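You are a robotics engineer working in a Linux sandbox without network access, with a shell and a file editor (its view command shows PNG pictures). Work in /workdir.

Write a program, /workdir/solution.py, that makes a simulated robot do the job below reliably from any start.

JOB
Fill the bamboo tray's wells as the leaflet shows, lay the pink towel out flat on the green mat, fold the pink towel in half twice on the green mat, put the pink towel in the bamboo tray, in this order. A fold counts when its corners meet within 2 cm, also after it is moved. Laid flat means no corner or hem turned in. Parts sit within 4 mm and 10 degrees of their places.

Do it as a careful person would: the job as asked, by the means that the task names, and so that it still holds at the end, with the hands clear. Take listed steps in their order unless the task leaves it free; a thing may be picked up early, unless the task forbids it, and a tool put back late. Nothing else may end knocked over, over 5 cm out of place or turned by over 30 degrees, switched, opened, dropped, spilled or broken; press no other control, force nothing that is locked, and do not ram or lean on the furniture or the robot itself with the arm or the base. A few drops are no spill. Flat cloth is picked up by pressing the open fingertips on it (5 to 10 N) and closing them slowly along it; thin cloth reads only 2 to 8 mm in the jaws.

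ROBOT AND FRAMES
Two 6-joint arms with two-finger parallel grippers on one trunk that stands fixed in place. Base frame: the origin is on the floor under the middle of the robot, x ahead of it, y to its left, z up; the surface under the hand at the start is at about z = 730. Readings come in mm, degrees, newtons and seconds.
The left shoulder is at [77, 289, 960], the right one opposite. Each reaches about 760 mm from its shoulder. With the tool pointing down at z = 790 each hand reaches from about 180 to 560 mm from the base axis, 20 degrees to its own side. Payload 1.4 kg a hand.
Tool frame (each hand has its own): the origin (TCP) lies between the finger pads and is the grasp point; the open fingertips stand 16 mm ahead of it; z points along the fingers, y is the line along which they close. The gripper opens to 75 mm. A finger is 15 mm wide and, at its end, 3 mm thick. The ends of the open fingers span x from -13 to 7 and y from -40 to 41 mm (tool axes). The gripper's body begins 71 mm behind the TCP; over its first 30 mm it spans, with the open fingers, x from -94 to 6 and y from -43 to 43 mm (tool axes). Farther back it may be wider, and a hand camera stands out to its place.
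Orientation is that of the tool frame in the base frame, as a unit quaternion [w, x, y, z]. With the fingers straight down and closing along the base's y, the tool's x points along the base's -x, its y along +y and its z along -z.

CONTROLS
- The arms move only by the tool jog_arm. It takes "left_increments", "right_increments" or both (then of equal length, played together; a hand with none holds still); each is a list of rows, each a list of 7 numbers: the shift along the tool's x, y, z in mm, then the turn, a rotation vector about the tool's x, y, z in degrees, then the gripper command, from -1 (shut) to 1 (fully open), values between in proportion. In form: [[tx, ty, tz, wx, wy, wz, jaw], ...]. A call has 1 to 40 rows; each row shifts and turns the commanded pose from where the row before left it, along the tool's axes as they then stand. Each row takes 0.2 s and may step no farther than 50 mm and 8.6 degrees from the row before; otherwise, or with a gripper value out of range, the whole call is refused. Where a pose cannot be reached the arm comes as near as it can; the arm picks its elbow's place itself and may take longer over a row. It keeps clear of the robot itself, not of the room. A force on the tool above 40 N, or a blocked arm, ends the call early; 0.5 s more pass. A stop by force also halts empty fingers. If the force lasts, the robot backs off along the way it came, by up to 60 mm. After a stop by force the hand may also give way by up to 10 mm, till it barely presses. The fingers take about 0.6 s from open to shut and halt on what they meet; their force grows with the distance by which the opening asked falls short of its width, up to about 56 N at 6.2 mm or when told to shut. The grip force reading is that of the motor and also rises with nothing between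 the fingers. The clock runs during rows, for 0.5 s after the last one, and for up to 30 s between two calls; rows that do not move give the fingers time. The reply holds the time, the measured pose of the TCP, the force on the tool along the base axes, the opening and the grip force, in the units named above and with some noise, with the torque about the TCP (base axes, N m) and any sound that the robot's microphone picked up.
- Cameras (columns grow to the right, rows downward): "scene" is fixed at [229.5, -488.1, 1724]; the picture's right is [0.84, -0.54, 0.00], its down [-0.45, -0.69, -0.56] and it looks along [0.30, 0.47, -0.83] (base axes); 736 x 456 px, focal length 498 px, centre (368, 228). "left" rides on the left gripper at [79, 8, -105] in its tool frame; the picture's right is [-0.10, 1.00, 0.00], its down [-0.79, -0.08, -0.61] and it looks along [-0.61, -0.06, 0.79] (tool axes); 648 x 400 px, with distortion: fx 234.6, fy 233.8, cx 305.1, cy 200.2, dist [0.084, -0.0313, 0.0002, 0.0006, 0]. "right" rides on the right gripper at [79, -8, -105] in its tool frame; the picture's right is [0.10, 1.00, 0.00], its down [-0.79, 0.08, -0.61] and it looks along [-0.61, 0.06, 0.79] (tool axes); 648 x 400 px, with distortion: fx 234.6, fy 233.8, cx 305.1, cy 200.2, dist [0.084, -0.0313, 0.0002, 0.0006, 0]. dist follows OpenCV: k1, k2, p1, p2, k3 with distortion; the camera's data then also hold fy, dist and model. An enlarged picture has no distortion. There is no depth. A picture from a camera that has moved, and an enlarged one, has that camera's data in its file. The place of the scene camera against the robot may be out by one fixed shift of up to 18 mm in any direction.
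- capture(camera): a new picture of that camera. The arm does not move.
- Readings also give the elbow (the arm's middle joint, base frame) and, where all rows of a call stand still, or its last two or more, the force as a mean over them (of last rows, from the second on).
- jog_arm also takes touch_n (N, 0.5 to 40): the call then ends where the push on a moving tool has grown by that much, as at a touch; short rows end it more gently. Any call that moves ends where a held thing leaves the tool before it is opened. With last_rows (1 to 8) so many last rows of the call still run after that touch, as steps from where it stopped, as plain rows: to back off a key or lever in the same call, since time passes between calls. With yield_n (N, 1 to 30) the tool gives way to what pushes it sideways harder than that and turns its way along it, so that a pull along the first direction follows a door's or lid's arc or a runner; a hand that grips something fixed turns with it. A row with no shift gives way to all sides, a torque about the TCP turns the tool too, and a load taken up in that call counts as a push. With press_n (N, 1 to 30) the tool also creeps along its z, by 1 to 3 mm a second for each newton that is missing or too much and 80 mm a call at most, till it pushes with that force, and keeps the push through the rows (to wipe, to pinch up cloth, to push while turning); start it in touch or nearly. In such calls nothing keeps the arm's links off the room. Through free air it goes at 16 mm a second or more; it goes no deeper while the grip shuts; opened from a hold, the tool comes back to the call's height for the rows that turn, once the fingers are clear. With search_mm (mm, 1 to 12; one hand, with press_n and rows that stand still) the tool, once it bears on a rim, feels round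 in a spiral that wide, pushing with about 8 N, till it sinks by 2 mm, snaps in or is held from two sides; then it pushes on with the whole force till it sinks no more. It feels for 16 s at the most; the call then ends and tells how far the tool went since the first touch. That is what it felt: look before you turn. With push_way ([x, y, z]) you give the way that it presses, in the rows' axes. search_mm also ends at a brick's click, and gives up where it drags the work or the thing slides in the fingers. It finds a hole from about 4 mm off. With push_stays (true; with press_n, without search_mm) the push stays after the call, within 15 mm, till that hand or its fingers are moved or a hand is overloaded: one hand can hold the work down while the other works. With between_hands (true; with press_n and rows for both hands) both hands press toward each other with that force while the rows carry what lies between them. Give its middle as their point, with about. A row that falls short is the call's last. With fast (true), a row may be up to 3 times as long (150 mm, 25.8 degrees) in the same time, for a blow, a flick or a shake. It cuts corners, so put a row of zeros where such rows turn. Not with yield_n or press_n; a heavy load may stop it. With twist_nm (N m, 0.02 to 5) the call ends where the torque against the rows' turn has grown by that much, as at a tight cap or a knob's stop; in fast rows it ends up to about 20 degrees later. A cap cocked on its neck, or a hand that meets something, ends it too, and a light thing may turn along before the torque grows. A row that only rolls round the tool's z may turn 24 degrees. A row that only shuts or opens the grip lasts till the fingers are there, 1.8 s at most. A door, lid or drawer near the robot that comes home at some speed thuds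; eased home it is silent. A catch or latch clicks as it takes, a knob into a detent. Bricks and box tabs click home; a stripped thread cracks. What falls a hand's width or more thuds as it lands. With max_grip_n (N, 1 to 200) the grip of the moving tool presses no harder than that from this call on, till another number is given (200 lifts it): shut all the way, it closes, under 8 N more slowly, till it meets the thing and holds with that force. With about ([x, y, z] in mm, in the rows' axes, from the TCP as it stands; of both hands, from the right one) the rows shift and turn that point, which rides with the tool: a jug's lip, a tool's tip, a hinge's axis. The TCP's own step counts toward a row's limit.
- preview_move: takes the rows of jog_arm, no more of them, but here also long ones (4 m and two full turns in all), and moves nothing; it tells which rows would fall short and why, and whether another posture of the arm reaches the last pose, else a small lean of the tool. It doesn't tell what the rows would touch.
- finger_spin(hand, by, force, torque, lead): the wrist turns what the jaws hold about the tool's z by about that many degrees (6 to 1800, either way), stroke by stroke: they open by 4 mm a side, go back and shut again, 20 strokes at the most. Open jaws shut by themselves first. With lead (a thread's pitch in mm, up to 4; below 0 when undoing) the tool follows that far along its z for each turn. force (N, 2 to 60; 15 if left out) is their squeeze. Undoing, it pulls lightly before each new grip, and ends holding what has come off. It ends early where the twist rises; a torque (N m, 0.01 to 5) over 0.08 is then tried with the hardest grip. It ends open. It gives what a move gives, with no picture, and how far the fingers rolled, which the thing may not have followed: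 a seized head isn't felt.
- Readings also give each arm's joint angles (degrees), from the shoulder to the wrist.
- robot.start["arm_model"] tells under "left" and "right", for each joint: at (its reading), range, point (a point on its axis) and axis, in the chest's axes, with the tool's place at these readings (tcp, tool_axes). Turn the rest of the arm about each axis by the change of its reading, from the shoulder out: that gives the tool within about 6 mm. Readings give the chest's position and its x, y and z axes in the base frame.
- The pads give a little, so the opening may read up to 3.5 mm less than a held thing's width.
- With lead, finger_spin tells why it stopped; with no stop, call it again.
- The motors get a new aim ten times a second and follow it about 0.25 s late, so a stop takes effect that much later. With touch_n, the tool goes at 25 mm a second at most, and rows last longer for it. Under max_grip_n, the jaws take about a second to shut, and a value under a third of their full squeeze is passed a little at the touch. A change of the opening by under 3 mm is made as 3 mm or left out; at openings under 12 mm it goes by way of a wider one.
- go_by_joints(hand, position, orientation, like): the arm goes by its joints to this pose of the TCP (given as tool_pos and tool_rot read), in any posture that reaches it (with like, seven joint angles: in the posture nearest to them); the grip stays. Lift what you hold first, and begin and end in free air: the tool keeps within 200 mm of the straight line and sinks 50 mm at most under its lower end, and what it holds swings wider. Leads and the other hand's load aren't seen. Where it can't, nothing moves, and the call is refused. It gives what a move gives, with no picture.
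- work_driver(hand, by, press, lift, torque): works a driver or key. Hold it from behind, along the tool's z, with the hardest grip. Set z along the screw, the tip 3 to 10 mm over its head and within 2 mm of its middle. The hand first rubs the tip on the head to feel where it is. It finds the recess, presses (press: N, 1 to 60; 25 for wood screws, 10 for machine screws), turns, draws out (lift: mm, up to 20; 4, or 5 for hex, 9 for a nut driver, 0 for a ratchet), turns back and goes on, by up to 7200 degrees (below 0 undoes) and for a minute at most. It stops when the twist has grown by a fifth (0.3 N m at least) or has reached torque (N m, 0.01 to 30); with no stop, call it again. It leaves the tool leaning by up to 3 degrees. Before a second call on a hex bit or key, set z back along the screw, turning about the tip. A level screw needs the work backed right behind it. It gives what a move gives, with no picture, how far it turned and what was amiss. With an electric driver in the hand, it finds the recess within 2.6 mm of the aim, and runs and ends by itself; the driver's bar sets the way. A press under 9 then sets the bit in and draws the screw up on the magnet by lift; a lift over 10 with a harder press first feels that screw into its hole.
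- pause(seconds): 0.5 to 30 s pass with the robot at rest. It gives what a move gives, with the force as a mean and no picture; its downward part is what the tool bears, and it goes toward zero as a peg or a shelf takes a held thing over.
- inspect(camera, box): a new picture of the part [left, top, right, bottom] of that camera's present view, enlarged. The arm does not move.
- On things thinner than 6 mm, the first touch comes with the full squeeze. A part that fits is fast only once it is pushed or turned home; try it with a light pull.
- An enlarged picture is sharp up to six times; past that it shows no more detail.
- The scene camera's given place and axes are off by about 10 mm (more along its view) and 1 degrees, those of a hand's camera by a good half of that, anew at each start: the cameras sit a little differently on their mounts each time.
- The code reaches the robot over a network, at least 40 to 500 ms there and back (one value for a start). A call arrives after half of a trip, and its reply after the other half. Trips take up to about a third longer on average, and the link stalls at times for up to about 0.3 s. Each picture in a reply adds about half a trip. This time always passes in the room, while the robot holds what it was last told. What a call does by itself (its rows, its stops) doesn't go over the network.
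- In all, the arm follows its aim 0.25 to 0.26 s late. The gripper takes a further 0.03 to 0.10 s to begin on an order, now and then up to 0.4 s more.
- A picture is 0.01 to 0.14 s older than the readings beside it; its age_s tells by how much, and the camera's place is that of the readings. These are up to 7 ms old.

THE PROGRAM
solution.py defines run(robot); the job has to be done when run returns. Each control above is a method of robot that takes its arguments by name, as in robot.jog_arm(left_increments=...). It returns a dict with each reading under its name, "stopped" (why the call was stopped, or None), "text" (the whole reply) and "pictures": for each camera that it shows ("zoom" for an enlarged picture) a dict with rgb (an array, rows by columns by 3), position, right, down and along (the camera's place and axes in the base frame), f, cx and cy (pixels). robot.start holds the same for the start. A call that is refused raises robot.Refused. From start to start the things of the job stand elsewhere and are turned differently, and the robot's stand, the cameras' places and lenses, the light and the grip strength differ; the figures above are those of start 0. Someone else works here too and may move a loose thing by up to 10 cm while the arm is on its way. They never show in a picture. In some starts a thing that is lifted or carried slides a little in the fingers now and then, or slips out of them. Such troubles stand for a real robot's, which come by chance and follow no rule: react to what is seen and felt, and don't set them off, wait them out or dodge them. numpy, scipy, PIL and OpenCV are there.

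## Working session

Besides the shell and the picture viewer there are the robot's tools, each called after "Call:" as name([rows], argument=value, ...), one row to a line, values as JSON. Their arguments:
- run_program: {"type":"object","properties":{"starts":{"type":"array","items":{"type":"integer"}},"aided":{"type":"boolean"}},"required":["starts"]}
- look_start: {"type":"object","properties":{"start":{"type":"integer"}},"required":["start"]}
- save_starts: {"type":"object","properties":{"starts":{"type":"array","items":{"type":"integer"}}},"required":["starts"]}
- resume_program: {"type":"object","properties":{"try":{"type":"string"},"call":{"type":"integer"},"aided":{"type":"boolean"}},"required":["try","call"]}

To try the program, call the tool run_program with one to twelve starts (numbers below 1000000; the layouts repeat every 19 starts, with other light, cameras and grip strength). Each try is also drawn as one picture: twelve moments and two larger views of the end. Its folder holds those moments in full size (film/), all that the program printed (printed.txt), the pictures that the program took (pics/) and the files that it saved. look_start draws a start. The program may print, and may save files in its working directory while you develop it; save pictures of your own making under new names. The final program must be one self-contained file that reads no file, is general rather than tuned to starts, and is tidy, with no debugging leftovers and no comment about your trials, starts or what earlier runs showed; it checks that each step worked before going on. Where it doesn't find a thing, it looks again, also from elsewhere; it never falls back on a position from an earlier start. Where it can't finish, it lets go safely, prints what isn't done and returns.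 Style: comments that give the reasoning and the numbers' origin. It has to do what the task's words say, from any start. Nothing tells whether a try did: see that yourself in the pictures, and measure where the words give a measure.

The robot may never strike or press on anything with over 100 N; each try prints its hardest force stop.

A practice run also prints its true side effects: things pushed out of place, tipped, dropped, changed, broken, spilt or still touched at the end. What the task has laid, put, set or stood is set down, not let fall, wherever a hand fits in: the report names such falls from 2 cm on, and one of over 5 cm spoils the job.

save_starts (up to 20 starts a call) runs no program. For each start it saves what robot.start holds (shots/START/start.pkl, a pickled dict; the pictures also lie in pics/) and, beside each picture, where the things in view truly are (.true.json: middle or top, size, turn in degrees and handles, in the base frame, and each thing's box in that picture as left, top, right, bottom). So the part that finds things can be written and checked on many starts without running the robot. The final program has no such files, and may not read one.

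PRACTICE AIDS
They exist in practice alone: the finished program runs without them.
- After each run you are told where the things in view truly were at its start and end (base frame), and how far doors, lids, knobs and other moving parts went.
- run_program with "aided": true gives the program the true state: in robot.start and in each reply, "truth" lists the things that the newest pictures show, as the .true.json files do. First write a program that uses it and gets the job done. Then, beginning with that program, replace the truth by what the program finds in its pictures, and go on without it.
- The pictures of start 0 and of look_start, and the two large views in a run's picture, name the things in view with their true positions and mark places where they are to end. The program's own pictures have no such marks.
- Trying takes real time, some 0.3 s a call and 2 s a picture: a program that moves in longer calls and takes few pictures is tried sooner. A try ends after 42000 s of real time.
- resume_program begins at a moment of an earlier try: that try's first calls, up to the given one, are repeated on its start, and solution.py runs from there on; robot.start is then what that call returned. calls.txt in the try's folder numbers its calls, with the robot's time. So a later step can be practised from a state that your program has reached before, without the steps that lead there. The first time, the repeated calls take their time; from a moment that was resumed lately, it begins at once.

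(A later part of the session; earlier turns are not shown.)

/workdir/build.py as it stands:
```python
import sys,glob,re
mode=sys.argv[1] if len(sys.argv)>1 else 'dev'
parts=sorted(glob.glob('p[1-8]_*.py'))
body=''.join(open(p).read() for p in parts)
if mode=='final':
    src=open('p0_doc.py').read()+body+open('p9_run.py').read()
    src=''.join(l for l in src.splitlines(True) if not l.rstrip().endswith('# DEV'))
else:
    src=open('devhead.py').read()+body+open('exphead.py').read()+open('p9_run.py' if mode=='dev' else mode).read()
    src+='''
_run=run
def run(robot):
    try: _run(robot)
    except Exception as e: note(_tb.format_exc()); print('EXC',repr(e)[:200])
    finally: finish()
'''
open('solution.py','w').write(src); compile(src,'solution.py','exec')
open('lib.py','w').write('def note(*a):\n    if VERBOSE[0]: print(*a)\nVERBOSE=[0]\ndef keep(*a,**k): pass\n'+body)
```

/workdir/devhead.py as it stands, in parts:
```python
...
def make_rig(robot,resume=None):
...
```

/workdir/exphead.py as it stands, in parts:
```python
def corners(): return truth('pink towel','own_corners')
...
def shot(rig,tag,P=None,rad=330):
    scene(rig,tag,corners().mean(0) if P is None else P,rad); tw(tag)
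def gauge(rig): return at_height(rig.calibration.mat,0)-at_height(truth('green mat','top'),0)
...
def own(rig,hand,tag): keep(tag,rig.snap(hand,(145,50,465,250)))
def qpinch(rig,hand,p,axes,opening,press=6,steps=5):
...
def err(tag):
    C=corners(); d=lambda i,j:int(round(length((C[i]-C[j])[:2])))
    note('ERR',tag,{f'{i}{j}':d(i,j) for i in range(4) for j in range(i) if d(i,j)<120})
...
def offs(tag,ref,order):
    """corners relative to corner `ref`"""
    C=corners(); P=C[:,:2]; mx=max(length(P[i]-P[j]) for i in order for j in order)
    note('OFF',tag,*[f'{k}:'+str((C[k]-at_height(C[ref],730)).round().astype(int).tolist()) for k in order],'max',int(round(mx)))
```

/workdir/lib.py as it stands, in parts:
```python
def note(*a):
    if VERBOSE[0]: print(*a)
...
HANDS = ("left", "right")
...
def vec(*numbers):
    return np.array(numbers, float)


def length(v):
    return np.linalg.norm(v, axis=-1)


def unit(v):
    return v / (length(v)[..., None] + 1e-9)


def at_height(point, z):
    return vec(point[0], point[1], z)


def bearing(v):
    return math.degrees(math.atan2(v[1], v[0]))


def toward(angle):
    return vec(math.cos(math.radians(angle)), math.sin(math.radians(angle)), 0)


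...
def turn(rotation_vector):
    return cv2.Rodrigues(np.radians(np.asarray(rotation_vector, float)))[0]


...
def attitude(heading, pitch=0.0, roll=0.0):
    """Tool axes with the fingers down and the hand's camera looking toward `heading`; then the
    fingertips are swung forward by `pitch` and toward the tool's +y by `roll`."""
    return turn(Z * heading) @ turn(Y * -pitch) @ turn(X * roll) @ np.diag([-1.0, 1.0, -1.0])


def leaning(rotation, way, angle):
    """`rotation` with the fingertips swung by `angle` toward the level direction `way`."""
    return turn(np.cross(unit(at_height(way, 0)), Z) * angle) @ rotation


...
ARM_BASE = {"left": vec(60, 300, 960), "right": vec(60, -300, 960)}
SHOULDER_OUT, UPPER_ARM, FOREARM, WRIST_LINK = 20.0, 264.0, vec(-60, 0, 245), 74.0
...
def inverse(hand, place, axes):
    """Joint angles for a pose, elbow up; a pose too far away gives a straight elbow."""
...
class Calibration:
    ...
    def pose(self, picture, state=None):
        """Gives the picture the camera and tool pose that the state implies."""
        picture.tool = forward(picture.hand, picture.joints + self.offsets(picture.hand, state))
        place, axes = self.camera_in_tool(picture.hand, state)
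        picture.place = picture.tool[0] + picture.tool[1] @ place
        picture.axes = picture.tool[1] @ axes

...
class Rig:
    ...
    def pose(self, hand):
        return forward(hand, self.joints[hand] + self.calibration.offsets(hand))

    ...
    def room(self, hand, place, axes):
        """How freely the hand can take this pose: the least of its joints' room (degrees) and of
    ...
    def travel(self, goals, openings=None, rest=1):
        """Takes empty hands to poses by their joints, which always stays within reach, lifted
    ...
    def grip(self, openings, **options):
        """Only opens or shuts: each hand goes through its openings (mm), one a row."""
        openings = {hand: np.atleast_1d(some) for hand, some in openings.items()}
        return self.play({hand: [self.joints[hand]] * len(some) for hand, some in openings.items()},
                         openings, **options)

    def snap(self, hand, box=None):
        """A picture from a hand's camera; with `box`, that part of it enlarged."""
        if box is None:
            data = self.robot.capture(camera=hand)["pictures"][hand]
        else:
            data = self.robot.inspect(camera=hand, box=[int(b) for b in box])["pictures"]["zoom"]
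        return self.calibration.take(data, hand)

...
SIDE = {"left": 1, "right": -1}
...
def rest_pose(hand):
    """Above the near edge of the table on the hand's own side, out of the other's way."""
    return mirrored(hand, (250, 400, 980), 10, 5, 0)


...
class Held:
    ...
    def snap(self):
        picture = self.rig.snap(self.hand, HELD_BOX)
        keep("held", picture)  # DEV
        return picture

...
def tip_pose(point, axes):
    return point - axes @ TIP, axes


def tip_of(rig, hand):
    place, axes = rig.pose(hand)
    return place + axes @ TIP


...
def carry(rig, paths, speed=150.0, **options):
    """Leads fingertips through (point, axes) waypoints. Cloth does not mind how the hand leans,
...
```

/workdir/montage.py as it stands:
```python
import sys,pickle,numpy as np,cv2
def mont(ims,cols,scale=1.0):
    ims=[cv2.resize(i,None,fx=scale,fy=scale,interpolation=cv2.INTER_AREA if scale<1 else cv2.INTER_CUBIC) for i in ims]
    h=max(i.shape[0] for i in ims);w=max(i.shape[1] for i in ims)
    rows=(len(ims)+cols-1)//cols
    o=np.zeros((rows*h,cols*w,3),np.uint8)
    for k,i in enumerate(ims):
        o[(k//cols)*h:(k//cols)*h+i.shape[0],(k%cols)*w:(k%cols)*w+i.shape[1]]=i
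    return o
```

Call:
resume_program(try="048_start15", call=136, aided=true)

```text
start 15: the program ran to its end; ended at 256 s after 13 calls; force stops 3, the hardest at 55 N; side effects: mani towel is still touched; picture: runs/049_start15/film.png
truly, at the start (base frame, mm): base coat bottle middle [435.0, -405.0, 772.0], turned -90.0 degrees; colour coat bottle middle [370.0, -355.0, 772.0], turned -90.0 degrees; gloss coat bottle middle [305.0, -305.0, 772.0], turned -90.0 degrees; nail oil bottle middle [440.0, -305.0, 772.0], turned -90.0 degrees; sanding block middle [300.0, -403.0, 772.0], turned -90.0 degrees; pink towel middle [484.0, 207.0, 755.0], its own corners [[554.0, 289.0, 733.0], [438.0, 221.0, 733.0], [368.0, 155.0, 733.0], [628.0, 228.0, 733.0]], 26% lying open; green mat top [510.0, -35.0, 730.0], turned 90.0 degrees; bamboo tray top [373.0, -355.0, 735.0], turned -90.0 degrees; bamboo tray middle [400.0, -355.0, 743.0], turned -90.0 degrees; swatch stick middle [474.0, -568.0, 748.0], turned 89.0 degrees; swatch stick middle [508.0, -568.0, 748.0], turned 90.0 degrees
truly, at the end (base frame, mm): base coat bottle middle [435.0, -405.0, 772.0], turned -90.0 degrees; colour coat bottle middle [370.0, -355.0, 772.0], turned -90.0 degrees; gloss coat bottle middle [305.0, -305.0, 772.0], turned -90.0 degrees; nail oil bottle middle [440.0, -305.0, 772.0], turned -90.0 degrees; sanding block middle [300.0, -403.0, 772.0], turned -90.0 degrees; pink towel middle [410.0, -18.0, 763.0], its own corners [[391.0, -62.0, 751.0], [387.0, -83.0, 746.0], [355.0, 24.0, 733.0], [345.0, 49.0, 733.0]], 26% lying open; green mat top [510.0, -35.0, 730.0], turned 90.0 degrees; bamboo tray top [373.0, -355.0, 735.0], turned -90.0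 degrees; leaflet middle [738.0, -121.0, 863.0], turned -105.0 degrees; bamboo tray middle [400.0, -355.0, 743.0], turned -90.0 degrees
```

```bash
cd /workdir && ./lg 049_start15 'TOWEL|PINCH|ERR|OFF|Error|Trouble|would|left.:|yaw| d ' 260; python kv.py 049_start15 : 2 600
```

```text
#137 0s TOWEL r [[266, 81, 739], [273, 95, 733], [485, 274, 733], [465, 276, 736]] 0.47 top 754.0 sides [16, 277, 20, 278] [291, 263]
#143 246s PINCH left [-3.7 -5.  51.3] [-7.2 -3.7 42.7] 0.0
#145 246s TOWEL bpinched [[266, 80, 739], [273, 94, 733], [485, 273, 733], [465, 276, 736]] 0.48 top 754.0 sides [16, 277, 20, 279] [291, 264]
#145 246s d 146.7
#147 252s TOWEL bhang [[272, -76, 870], [307, -86, 848], [352, 23, 733], [337, 46, 733]] 0.12 top 1033.0 sides [42, 164, 27, 194] [187, 177]
#147 252s {'left': 0.0, 'right': 6.2}
#149 256s TOWEL bhalf [[391, -62, 751], [387, -83, 746], [355, 24, 733], [345, 49, 733]] 0.26 top 869.0 sides [21, 112, 26, 121] [94, 139]
```

View /workdir/v/a.png

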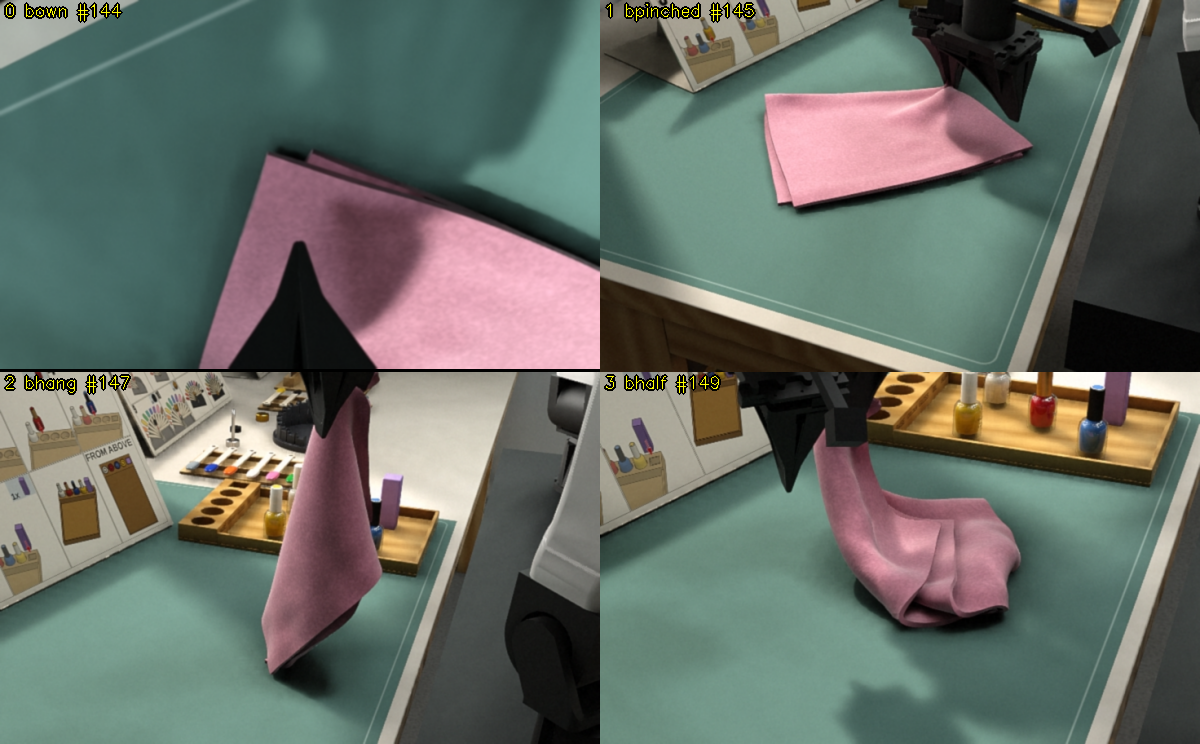

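```bash
cd /workdir && ./lg 049_start15 'jog' 330 | head -6
```

```text
#138 237s   jog 12  l [287.3, 85.8, 814.9] F[-1.4, 1.4, 0.6] w61.6 g0.1 
#139 238s   jog 5  l [290.0, 83.5, 799.0] F[-3.8, 6.4, 9.2] w61.2 g0.1 ['stops so far: 1, the hardest at 51 N', 'stopped in row 5 (left hand): the force on the tool passed its limit at 51 N (the readings are from after the stop) (hand on the other arm); the commanded pose is now the']
#140 240s   jog 5  l [289.8, 82.0, 796.9] F[-5.1, 7.2, 14.2] w61.2 g0.1 ['stops so far: 2, the hardest at 54 N', 'stopped in row 4 (left hand): the force on the tool passed its limit at 54 N (the readings are from after the stop) (hand on the other arm); the commanded pose is now the']
#141 241s   jog 5  l [289.7, 81.4, 796.6] F[-5.2, 7.9, 14.5] w61.2 g0.0 ['stops so far: 3, the hardest at 55 N', 'stopped in row 4 (left hand): the force on the tool passed its limit at 55 N (the readings are from after the stop) (hand on the other arm); the commanded pose is now the']
#142 244s   jog 12 {'press_n': 10, 'push_way': [0.087, -0.0, 0.996]} l [289.5, 81.3, 797.3] F[-3.8, 6.6, 11.4] w61.2 g0.1 ['stops so far: 3, the hardest at 55 N']
#143 246s   jog 8 {'press_n': 10, 'push_way': [0.087, -0.0, 0.996]} l [286.2, 82.4, 788.7] F[-0.3, 0.3, 1.9] w0.0 g40.4 ['stops so far: 3, the hardest at 55 N']
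```

```bash
cd /workdir; cat >> exphead.py <<'E'
def hand_balls(hand,place,axes):
    """spheres that hold hand and arm"""
    q=inverse(hand,place,axes); b=[((x,y,-86),22) for x in(-78,-44,-10) for y in(-36,0,36)]+[((-10,0,-10),20),((-22,0,-45),32),((-44,0,-125),38),((-44,0,-166),45),((-75,0,-166),38),((20,0,-125),12),((50,0,-120),12),((85,0,-108),26)]
    out=[(*(place+axes@vec(*p)),r) for p,r in b]
    ax=turn(Z*q[0]); p=ARM_BASE[hand]+ax[:,0]*SHOULDER_OUT
    for angle,link,n in zip(q[1:4],(Z*UPPER_ARM,FOREARM,Z*WRIST_LINK),(5,6,2)):
        ax=ax@turn(Y*angle); out+=[(*(p+ax@link*k/n),45) for k in range(n)]; p=p+ax@link
    return np.array(out)
def hands_gap(L,R):
    a,b=hand_balls('left',*L),hand_balls('right',*R)
    return (length(a[:,None,:3]-b[None,:,:3])-a[:,None,3]-b[None,:,3]).min()
E
cat > exp.py <<'E'
def run(robot):
    rig=make_rig(robot,('048_start15',130)); rig.snap('left'); yaw=40.5; u=toward(yaw); v=np.cross(Z,u)
    C=corners()+gauge(rig); M=at_height(C.mean(0),730)
    P={'left':M-14*v,'right':M-v*(203-14)}; A={'left':attitude(yaw-90,25),'right':attitude(yaw+90,15)}
    note('room',[rig.room(h,*tip_pose(P[h],A[h])) for h in HANDS],hands_gap(*[tip_pose(P[h],A[h]) for h in HANDS]))
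    rig.travel({'left':rest_pose('left')})
    for h in ('right','left'): qpinch(rig,h,P[h],A[h],56,10,8); own(rig,h,'bown')
    shot(rig,'bpinched'); d=length(P['left']-P['right']); M=(P['left']+P['right'])/2; note('d',d)
    def go(ks,sp,**k): return carry(rig,{h:[(vec(x,y,730+z)+toward(b+90)*SIDE[h]*d/2,leaning(attitude(b-90*SIDE[h],20),-toward(b),l)) for x,y,z,b,l in ks] for h in HANDS},sp,**k)
    go(((*M[:2],70,yaw,0),(*M[:2],165,yaw,0),(300,30,165,0,0)),90,rest=3); shot(rig,'bhang',vec(300,30,830),200); note(rig.width); offs('hang',1,(0,1,2,3))
E
python build.py exp.py; rm v/a.png
```

```text
(no output)
```

Call:
resume_program(try="048_start15", call=130, aided=true)

```text
start 15: the program ran to its end; ended at 227 s after 3 calls; force stops 0; side effects: none; picture: runs/050_start15/film.png
truly, at the start (base frame, mm): base coat bottle middle [435.0, -405.0, 772.0], turned -90.0 degrees; colour coat bottle middle [370.0, -355.0, 772.0], turned -90.0 degrees; gloss coat bottle middle [305.0, -305.0, 772.0], turned -90.0 degrees; nail oil bottle middle [440.0, -305.0, 772.0], turned -90.0 degrees; sanding block middle [300.0, -403.0, 772.0], turned -90.0 degrees; pink towel middle [484.0, 207.0, 755.0], its own corners [[554.0, 289.0, 733.0], [438.0, 221.0, 733.0], [368.0, 155.0, 733.0], [628.0, 228.0, 733.0]], 26% lying open; green mat top [510.0, -35.0, 730.0], turned 90.0 degrees; bamboo tray top [373.0, -355.0, 735.0], turned -90.0 degrees; bamboo tray middle [400.0, -355.0, 743.0], turned -90.0 degrees; swatch stick middle [474.0, -568.0, 748.0], turned 89.0 degrees; swatch stick middle [508.0, -568.0, 748.0], turned 90.0 degrees
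truly, at the end (base frame, mm): base coat bottle middle [435.0, -405.0, 772.0], turned -90.0 degrees; colour coat bottle middle [370.0, -355.0, 772.0], turned -90.0 degrees; gloss coat bottle middle [305.0, -305.0, 772.0], turned -90.0 degrees; nail oil bottle middle [440.0, -305.0, 772.0], turned -90.0 degrees; sanding block middle [300.0, -403.0, 772.0], turned -90.0 degrees; pink towel middle [432.0, 116.0, 736.0], its own corners [[258.0, 93.0, 740.0], [269.0, 104.0, 733.0], [485.0, 278.0, 733.0], [464.0, 280.0, 737.0]], 52% lying open; green mat top [510.0, -35.0, 730.0], turned 90.0 degrees; bamboo tray top [373.0, -355.0, 735.0], turned -90.0 degrees; leaflet middle [738.0, -121.0, 863.0], turned -105.0 degrees; bamboo tray middle [400.0, -355.0, 743.0], turned -90.0 degrees
EXC Trouble("the way is out of the right arm's reach")
```

```bash
cd /workdir && ./lg 050_start15 'TOWEL|PINCH|ERR|OFF|Error|Trouble|would|left.:|room| d |stop' 260; python kv.py 050_start15 : 2 600
```

```text
#131 0s room [np.float64(19.581084503964064), -12.392858049948584] 60.3
    raise Trouble(f"the way is out of the {hand} arm's reach")
<run_path>.Trouble: the way is out of the right arm's reachTraceback (most recent call last):
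  File "/workdir/kv.py", line 31, in <module>
    save('a',mont([label(cv2.resize(K[i].rgb,None,fx=w/K[i].rgb.shape[1],fy=w/K[i].rgb.shape[1],interpolation=cv2.INTER_AREA),f'{i} {K[i].tag} #{K[i].n}') for i in idx],cols))
             ~~~~^^^^^^^^^^^^^^^^^^^^^^^^^^^^^^^^^^^^^^^^^^^^^^^^^^^^^^^^^^^^^^^^^^^^^^^^^^^^^^^^^^^^^^^^^^^^^^^^^^^^^^^^^^^^^^^^^^^^^^^^^^^^^^^^^^^^^^^^^^^^^^^^^^^^^^^^^^^^^
  File "/workdir/montage.py", line 4, in mont
    h=max(i.shape[0] for i in ims);w=max(i.shape[1] for i in ims)
ValueError: max() iterable argument is empty
```

View /workdir/v/a.png

```text
The path /workdir/v/a.png does not exist. Please provide a valid path.
```

```bash
cd /workdir && cat > exp.py <<'E'
def run(robot):
    rig=make_rig(robot,('047_start15',122)); rig.snap('left'); d=250
    def go(ks,sp,**k): return carry(rig,{h:[(vec(x,y,730+z)+toward(b)*SIDE[h]*d/2,attitude(b,12 if h=='left' else 0)) for x,y,z,b in ks] for h in HANDS},sp,**k)
    E=vec(420,-45,0); L=toward(-72)
    def at(s,z,b): return (*(E+L*s)[:2],z,b)
    go((at(-270,232,35),),60,rest=3)
    go((at(-255,208,32),at(-175,172,27),at(-78,92,21),at(-27,40,18),at(0,13,18)),110,rest=1)
    rig.grip({h:40 for h in HANDS}); carry(rig,{h:[(tip_of(rig,h)+80*Z,rig.pose(h)[1])] for h in HANDS}); rig.travel({h:rest_pose(h) for h in HANDS}); shot(rig,'afree'); err('a')
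    C=corners()+gauge(rig); u=unit(at_height(C[3]+C[2]-C[0]-C[1],0)); v=np.cross(Z,u); yaw=bearing(u); M=at_height(C.mean(0),730); note('yaw',yaw,(C[0]-C[1])@u,(C[0]-C[1])@v,(C[3]-C[2])@u,(C[3]-C[2])@v)
    P={'left':M-14*v,'right':M-v*(203-14)}; A={'left':attitude(yaw-90,22),'right':attitude(yaw+90,18)}
    note('room',[rig.room(h,*tip_pose(P[h],A[h])) for h in HANDS],hands_gap(*[tip_pose(P[h],A[h]) for h in HANDS]))
    for h in ('right','left'): qpinch(rig,h,P[h],A[h],56,10,8); own(rig,h,'bown')
    shot(rig,'bpinched'); d=length(P['left']-P['right']); M=(P['left']+P['right'])/2; note('d',d)
    def go(ks,sp,**k): return carry(rig,{h:[(vec(x,y,730+z)+toward(b+90)*SIDE[h]*d/2,leaning(attitude(b-90*SIDE[h],20),-toward(b),l)) for x,y,z,b,l in ks] for h in HANDS},sp,**k)
    go(((*M[:2],70,yaw,0),(*M[:2],165,yaw,0),(400,30,165,0,0)),90,rest=3); shot(rig,'bhang',vec(400,30,830),200); note(rig.width); offs('hang',1,(0,1,2,3))
E
python build.py exp.py; rm -f v/a.png
```

```text
(no output)
```

Call:
resume_program(try="047_start15", call=122, aided=true)

```text
start 15: the program ran to its end; ended at 257 s after 23 calls; force stops 0; side effects: mani towel is still touched; picture: runs/051_start15/film.png
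truly, at the start (base frame, mm): base coat bottle middle [435.0, -405.0, 772.0], turned -90.0 degrees; colour coat bottle middle [370.0, -355.0, 772.0], turned -90.0 degrees; gloss coat bottle middle [305.0, -305.0, 772.0], turned -90.0 degrees; nail oil bottle middle [440.0, -305.0, 772.0], turned -90.0 degrees; sanding block middle [300.0, -403.0, 772.0], turned -90.0 degrees; pink towel middle [484.0, 207.0, 755.0], its own corners [[554.0, 289.0, 733.0], [438.0, 221.0, 733.0], [368.0, 155.0, 733.0], [628.0, 228.0, 733.0]], 26% lying open; green mat top [510.0, -35.0, 730.0], turned 90.0 degrees; bamboo tray top [373.0, -355.0, 735.0], turned -90.0 degrees; bamboo tray middle [400.0, -355.0, 743.0], turned -90.0 degrees; swatch stick middle [474.0, -568.0, 748.0], turned 89.0 degrees; swatch stick middle [508.0, -568.0, 748.0], turned 90.0 degrees
truly, at the end (base frame, mm): base coat bottle middle [435.0, -405.0, 772.0], turned -90.0 degrees; colour coat bottle middle [370.0, -355.0, 772.0], turned -90.0 degrees; gloss coat bottle middle [305.0, -305.0, 772.0], turned -90.0 degrees; nail oil bottle middle [440.0, -305.0, 772.0], turned -90.0 degrees; sanding block middle [300.0, -403.0, 772.0], turned -90.0 degrees; pink towel middle [406.0, 43.0, 840.0], its own corners [[379.0, 135.0, 769.0], [419.0, 128.0, 768.0], [426.0, 130.0, 763.0], [428.0, 143.0, 790.0]], 12% lying open; green mat top [510.0, -35.0, 730.0], turned 90.0 degrees; bamboo tray top [373.0, -355.0, 735.0], turned -90.0 degrees; leaflet middle [738.0, -121.0, 863.0], turned -105.0 degrees; bamboo tray middle [400.0, -355.0, 743.0], turned -90.0 degrees
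```

```bash
cd /workdir && ./lg 051_start15 'TOWEL|PINCH|ERR|OFF|Error|Trouble|would|left.:|room| d |stop|yaw' 260; python kv.py 051_start15 : 3 440
```

```text
#129 219s TOWEL afree [[229, 82, 737], [266, 80, 732], [508, 178, 733], [485, 190, 736]] 0.52 top 760.0 sides [37, 261, 26, 277] [295, 245]
#129 219s ERR a {'10': 37, '32': 26}
#129 219s yaw 22.5 -33.4 16.0 -16.7 19.9
#129 219s room [np.float64(23.15593850128738), np.float64(27.80496186822046)] 59.9
#133 232s   jog 8 {'press_n': 10, 'push_way': [0.309, -0.0, 0.951]} r [447.0, -42.5, 750.0] F[-0.4, -0.3, 5.9] w19.1 g5.1 ['stopped in row 5 (right hand): the held thing left the tool; the commanded pose is now the measured one']
#134 234s PINCH right [-1.7  1.1  0.2] [2.4 5.6 0.8] 7.0
#140 245s   jog 8 {'press_n': 10, 'push_way': [0.375, -0.0, 0.927]} l [380.3, 114.8, 754.1] F[1.7, -0.9, 4.8] w12.5 g6.7 ['stopped in row 6 (left hand): the held thing left the tool; the commanded pose is now the measured one']
#141 252s PINCH left [ 0.8 -1.   8.8] [ 7.  -6.9  9.1] 8.6
#143 252s TOWEL bpinched [[262, 86, 754], [292, 81, 732], [489, 175, 733], [463, 182, 737]] 0.43 top 761.0 sides [37, 218, 27, 223] [244, 198]
#143 252s d 175.0
#145 256s TOWEL bhang [[379, 135, 769], [419, 128, 768], [427, 130, 763], [429, 143, 790]] 0.12 top 920.0 sides [40, 9, 30, 54] [48, 28]
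#145 256s {'left': 8.2, 'right': 6.6}
#145 256s OFF hang 0:[-40, 7, 39] 1:[0, 0, 38] 2:[8, 2, 33] 3:[10, 15, 60] max 51
```

View /workdir/v/a.png

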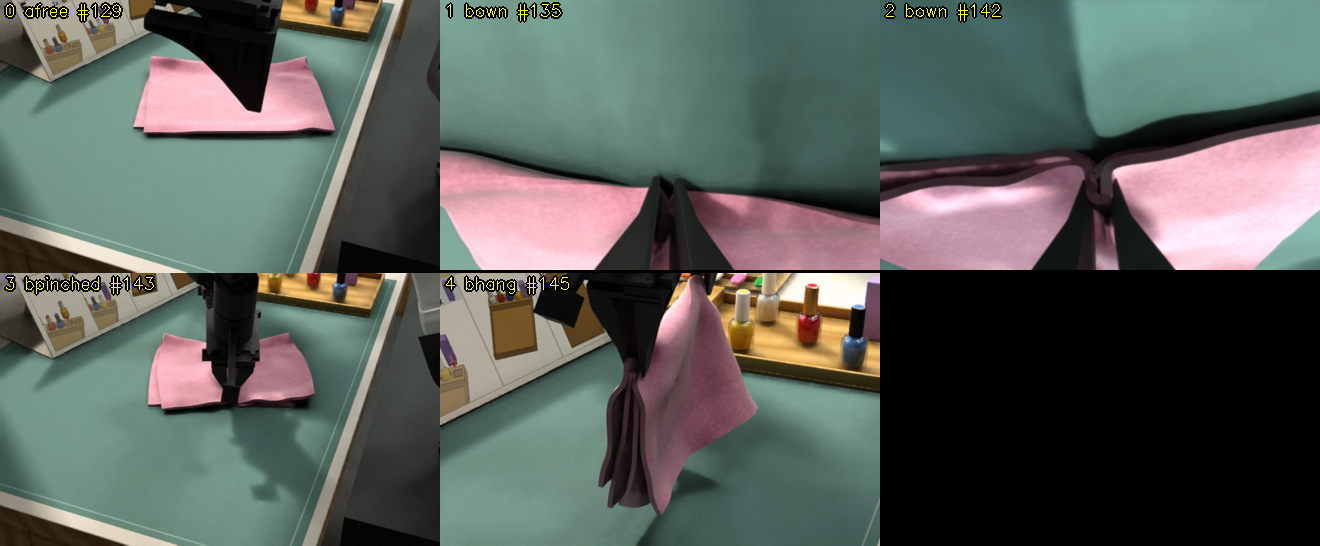

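```bash
cd /workdir && cat > exp.py <<'E'
def run(robot):
    rig=make_rig(robot,('048_start15',130)); rig.snap('left'); yaw=40.5; u=toward(yaw); v=np.cross(Z,u)
    C=corners()+gauge(rig); M=at_height(C.mean(0),730)
    P={'left':M-14*v,'right':M-v*(203-20)}; best=[]
    for pl in range(10,39,4):
        for hr in (90,-90):
            for pr in range(-20,30,5):
                for roll in (0,5,10):
                    A={'left':attitude(yaw-90,pl),'right':leaning(attitude(yaw+hr,pr),u,roll)}; Q=[tip_pose(P[h],A[h]) for h in HANDS]
                    best.append((min(rig.room('left',*Q[0]),rig.room('right',*Q[1]),hands_gap(*Q)/4,3)-roll/5-abs(pl-20)/100-abs(pr)/100,pl,hr,pr,roll))
    b=max(best); note('room',b); _,pl,hr,pr,roll=b
    A={'left':attitude(yaw-90,pl),'right':leaning(attitude(yaw+hr,pr),u,roll)}
    rig.travel({'left':rest_pose('left')})
    for h in ('right','left'): qpinch(rig,h,P[h],A[h],56,10,8); own(rig,h,'bown')
    shot(rig,'bpinched'); d=length(P['left']-P['right']); M=(P['left']+P['right'])/2; note('d',d)
    def go(ks,sp,**k): return carry(rig,{h:[(vec(x,y,730+z)+toward(b+90)*SIDE[h]*d/2,leaning(turn(Z*(b-yaw))@A[h],-toward(b),l)) for x,y,z,b,l in ks] for h in HANDS},sp,**k)
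    go(((*M[:2],70,yaw,0),(*M[:2],165,yaw,0),(400,30,165,10,0)),90,rest=3); shot(rig,'bhang',vec(400,30,830),200); note(rig.width); offs('hang',1,(0,1,2,3))
E
python build.py exp.py; rm -f v/a.png
```

```text
(no output)
```

Call:
resume_program(try="048_start15", call=130, aided=true)

```text
start 15: the program ran to its end; ended at 263 s after 17 calls; force stops 0; side effects: mani towel is still touched; picture: runs/052_start15/film.png
truly, at the start (base frame, mm): base coat bottle middle [435.0, -405.0, 772.0], turned -90.0 degrees; colour coat bottle middle [370.0, -355.0, 772.0], turned -90.0 degrees; gloss coat bottle middle [305.0, -305.0, 772.0], turned -90.0 degrees; nail oil bottle middle [440.0, -305.0, 772.0], turned -90.0 degrees; sanding block middle [300.0, -403.0, 772.0], turned -90.0 degrees; pink towel middle [484.0, 207.0, 755.0], its own corners [[554.0, 289.0, 733.0], [438.0, 221.0, 733.0], [368.0, 155.0, 733.0], [628.0, 228.0, 733.0]], 26% lying open; green mat top [510.0, -35.0, 730.0], turned 90.0 degrees; bamboo tray top [373.0, -355.0, 735.0], turned -90.0 degrees; bamboo tray middle [400.0, -355.0, 743.0], turned -90.0 degrees; swatch stick middle [474.0, -568.0, 748.0], turned 89.0 degrees; swatch stick middle [508.0, -568.0, 748.0], turned 90.0 degrees
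truly, at the end (base frame, mm): base coat bottle middle [435.0, -405.0, 772.0], turned -90.0 degrees; colour coat bottle middle [370.0, -355.0, 772.0], turned -90.0 degrees; gloss coat bottle middle [305.0, -305.0, 772.0], turned -90.0 degrees; nail oil bottle middle [440.0, -305.0, 772.0], turned -90.0 degrees; sanding block middle [300.0, -403.0, 772.0], turned -90.0 degrees; pink towel middle [410.0, 26.0, 812.0], its own corners [[355.0, 134.0, 770.0], [374.0, 73.0, 733.0], [482.0, 64.0, 733.0], [401.0, 145.0, 774.0]], 15% lying open; green mat top [510.0, -35.0, 730.0], turned 90.0 degrees; bamboo tray top [373.0, -355.0, 735.0], turned -90.0 degrees; leaflet middle [738.0, -121.0, 863.0], turned -105.0 degrees; bamboo tray middle [400.0, -355.0, 743.0], turned -90.0 degrees
```

```bash
cd /workdir && ./lg 052_start15 'TOWEL|PINCH|ERR|OFF|Error|Trouble|would|left.:|room| d |stop|yaw' 260; python kv.py 052_start15 : 2 540
```

```text
#131 0s room (1.98, 22, 90, 0, 5)
#138 242s PINCH right [-0.7 -2.9  4.5] [ 3.4 -2.7  3.2] 9.0
#143 258s PINCH left [-1.3 -1.5  8.1] [ 6.6 -5.7  7.8] 6.6
#145 258s TOWEL bpinched [[282, 112, 743], [287, 118, 733], [476, 269, 733], [453, 267, 738]] 0.46 top 758.0 sides [12, 241, 23, 230] [249, 223]
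#145 258s d 169.0
#147 263s TOWEL bhang [[355, 134, 770], [374, 73, 733], [482, 64, 733], [401, 146, 774]] 0.15 top 904.0 sides [73, 108, 122, 47] [149, 87]
#147 263s {'left': 5.9, 'right': 8.6}
#147 263s OFF hang 0:[-19, 61, 40] 1:[0, 0, 3] 2:[108, -9, 3] 3:[27, 73, 44] max 145
```

View /workdir/v/a.png

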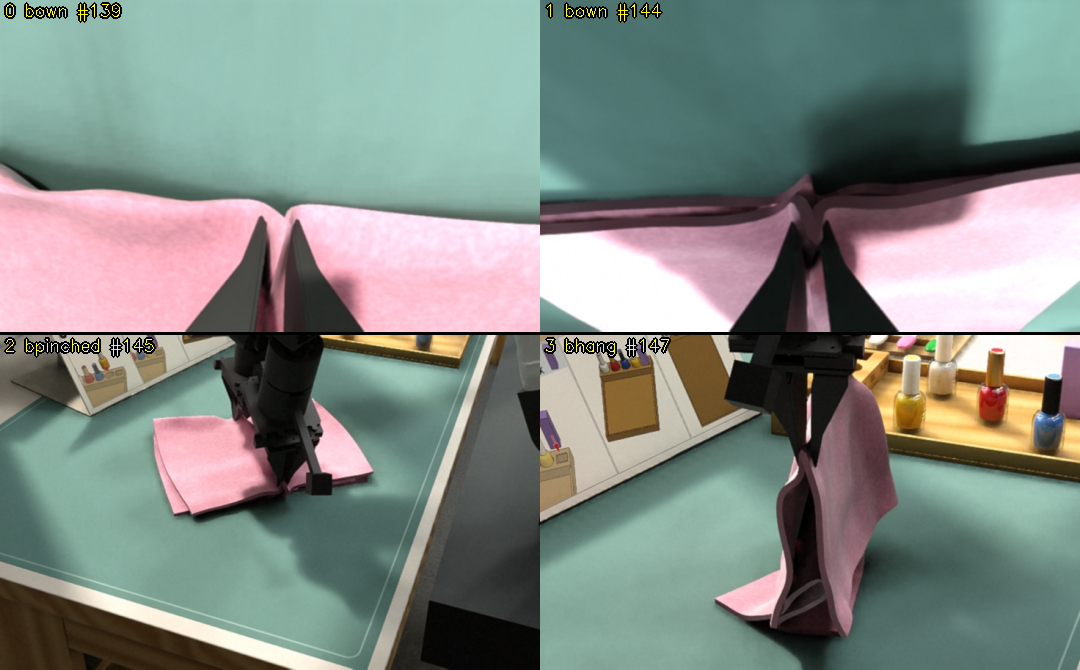

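```bash
cd /workdir && ls && wc -l p*.py exphead.py devhead.py build.py exp*.py
```

```text
build.py
cv.py
dev.py
devhead.py
exp.py
exp_flat1.py
exphead.py
fit0.py
kv.py
layouts.pkl
lg
lib.py
montage.py
mv.py
p1_base.py
p2_see.py
p3_move.py
p4_parts.py
p5_towel.py
pics
poses.pkl
poses13.pkl
ps.py
runs
shots
show.py
solution.py
start0
stats.py
t1.py
t10.py
t11.py
t12.py
t13.py
t14.py
t15.py
t16.py
t17.py
t18.py
t19.py
t2.py
t20.py
t21.py
t22.py
t23.py
t24.py
t25.py
t26.py
t27.py
t28.py
t29.py
t3.py
t30.py
t31.py
t4.py
t5.py
t6.py
t7.py
t8.py
t9.py
v
xlib.py
   137 p1_base.py
   487 p2_see.py
   352 p3_move.py
   494 p4_parts.py
   192 p5_towel.py
    14 ps.py
    89 exphead.py
    51 devhead.py
    18 build.py
    17 exp.py
    40 exp_flat1.py
    89 exphead.py
  1980 total
```

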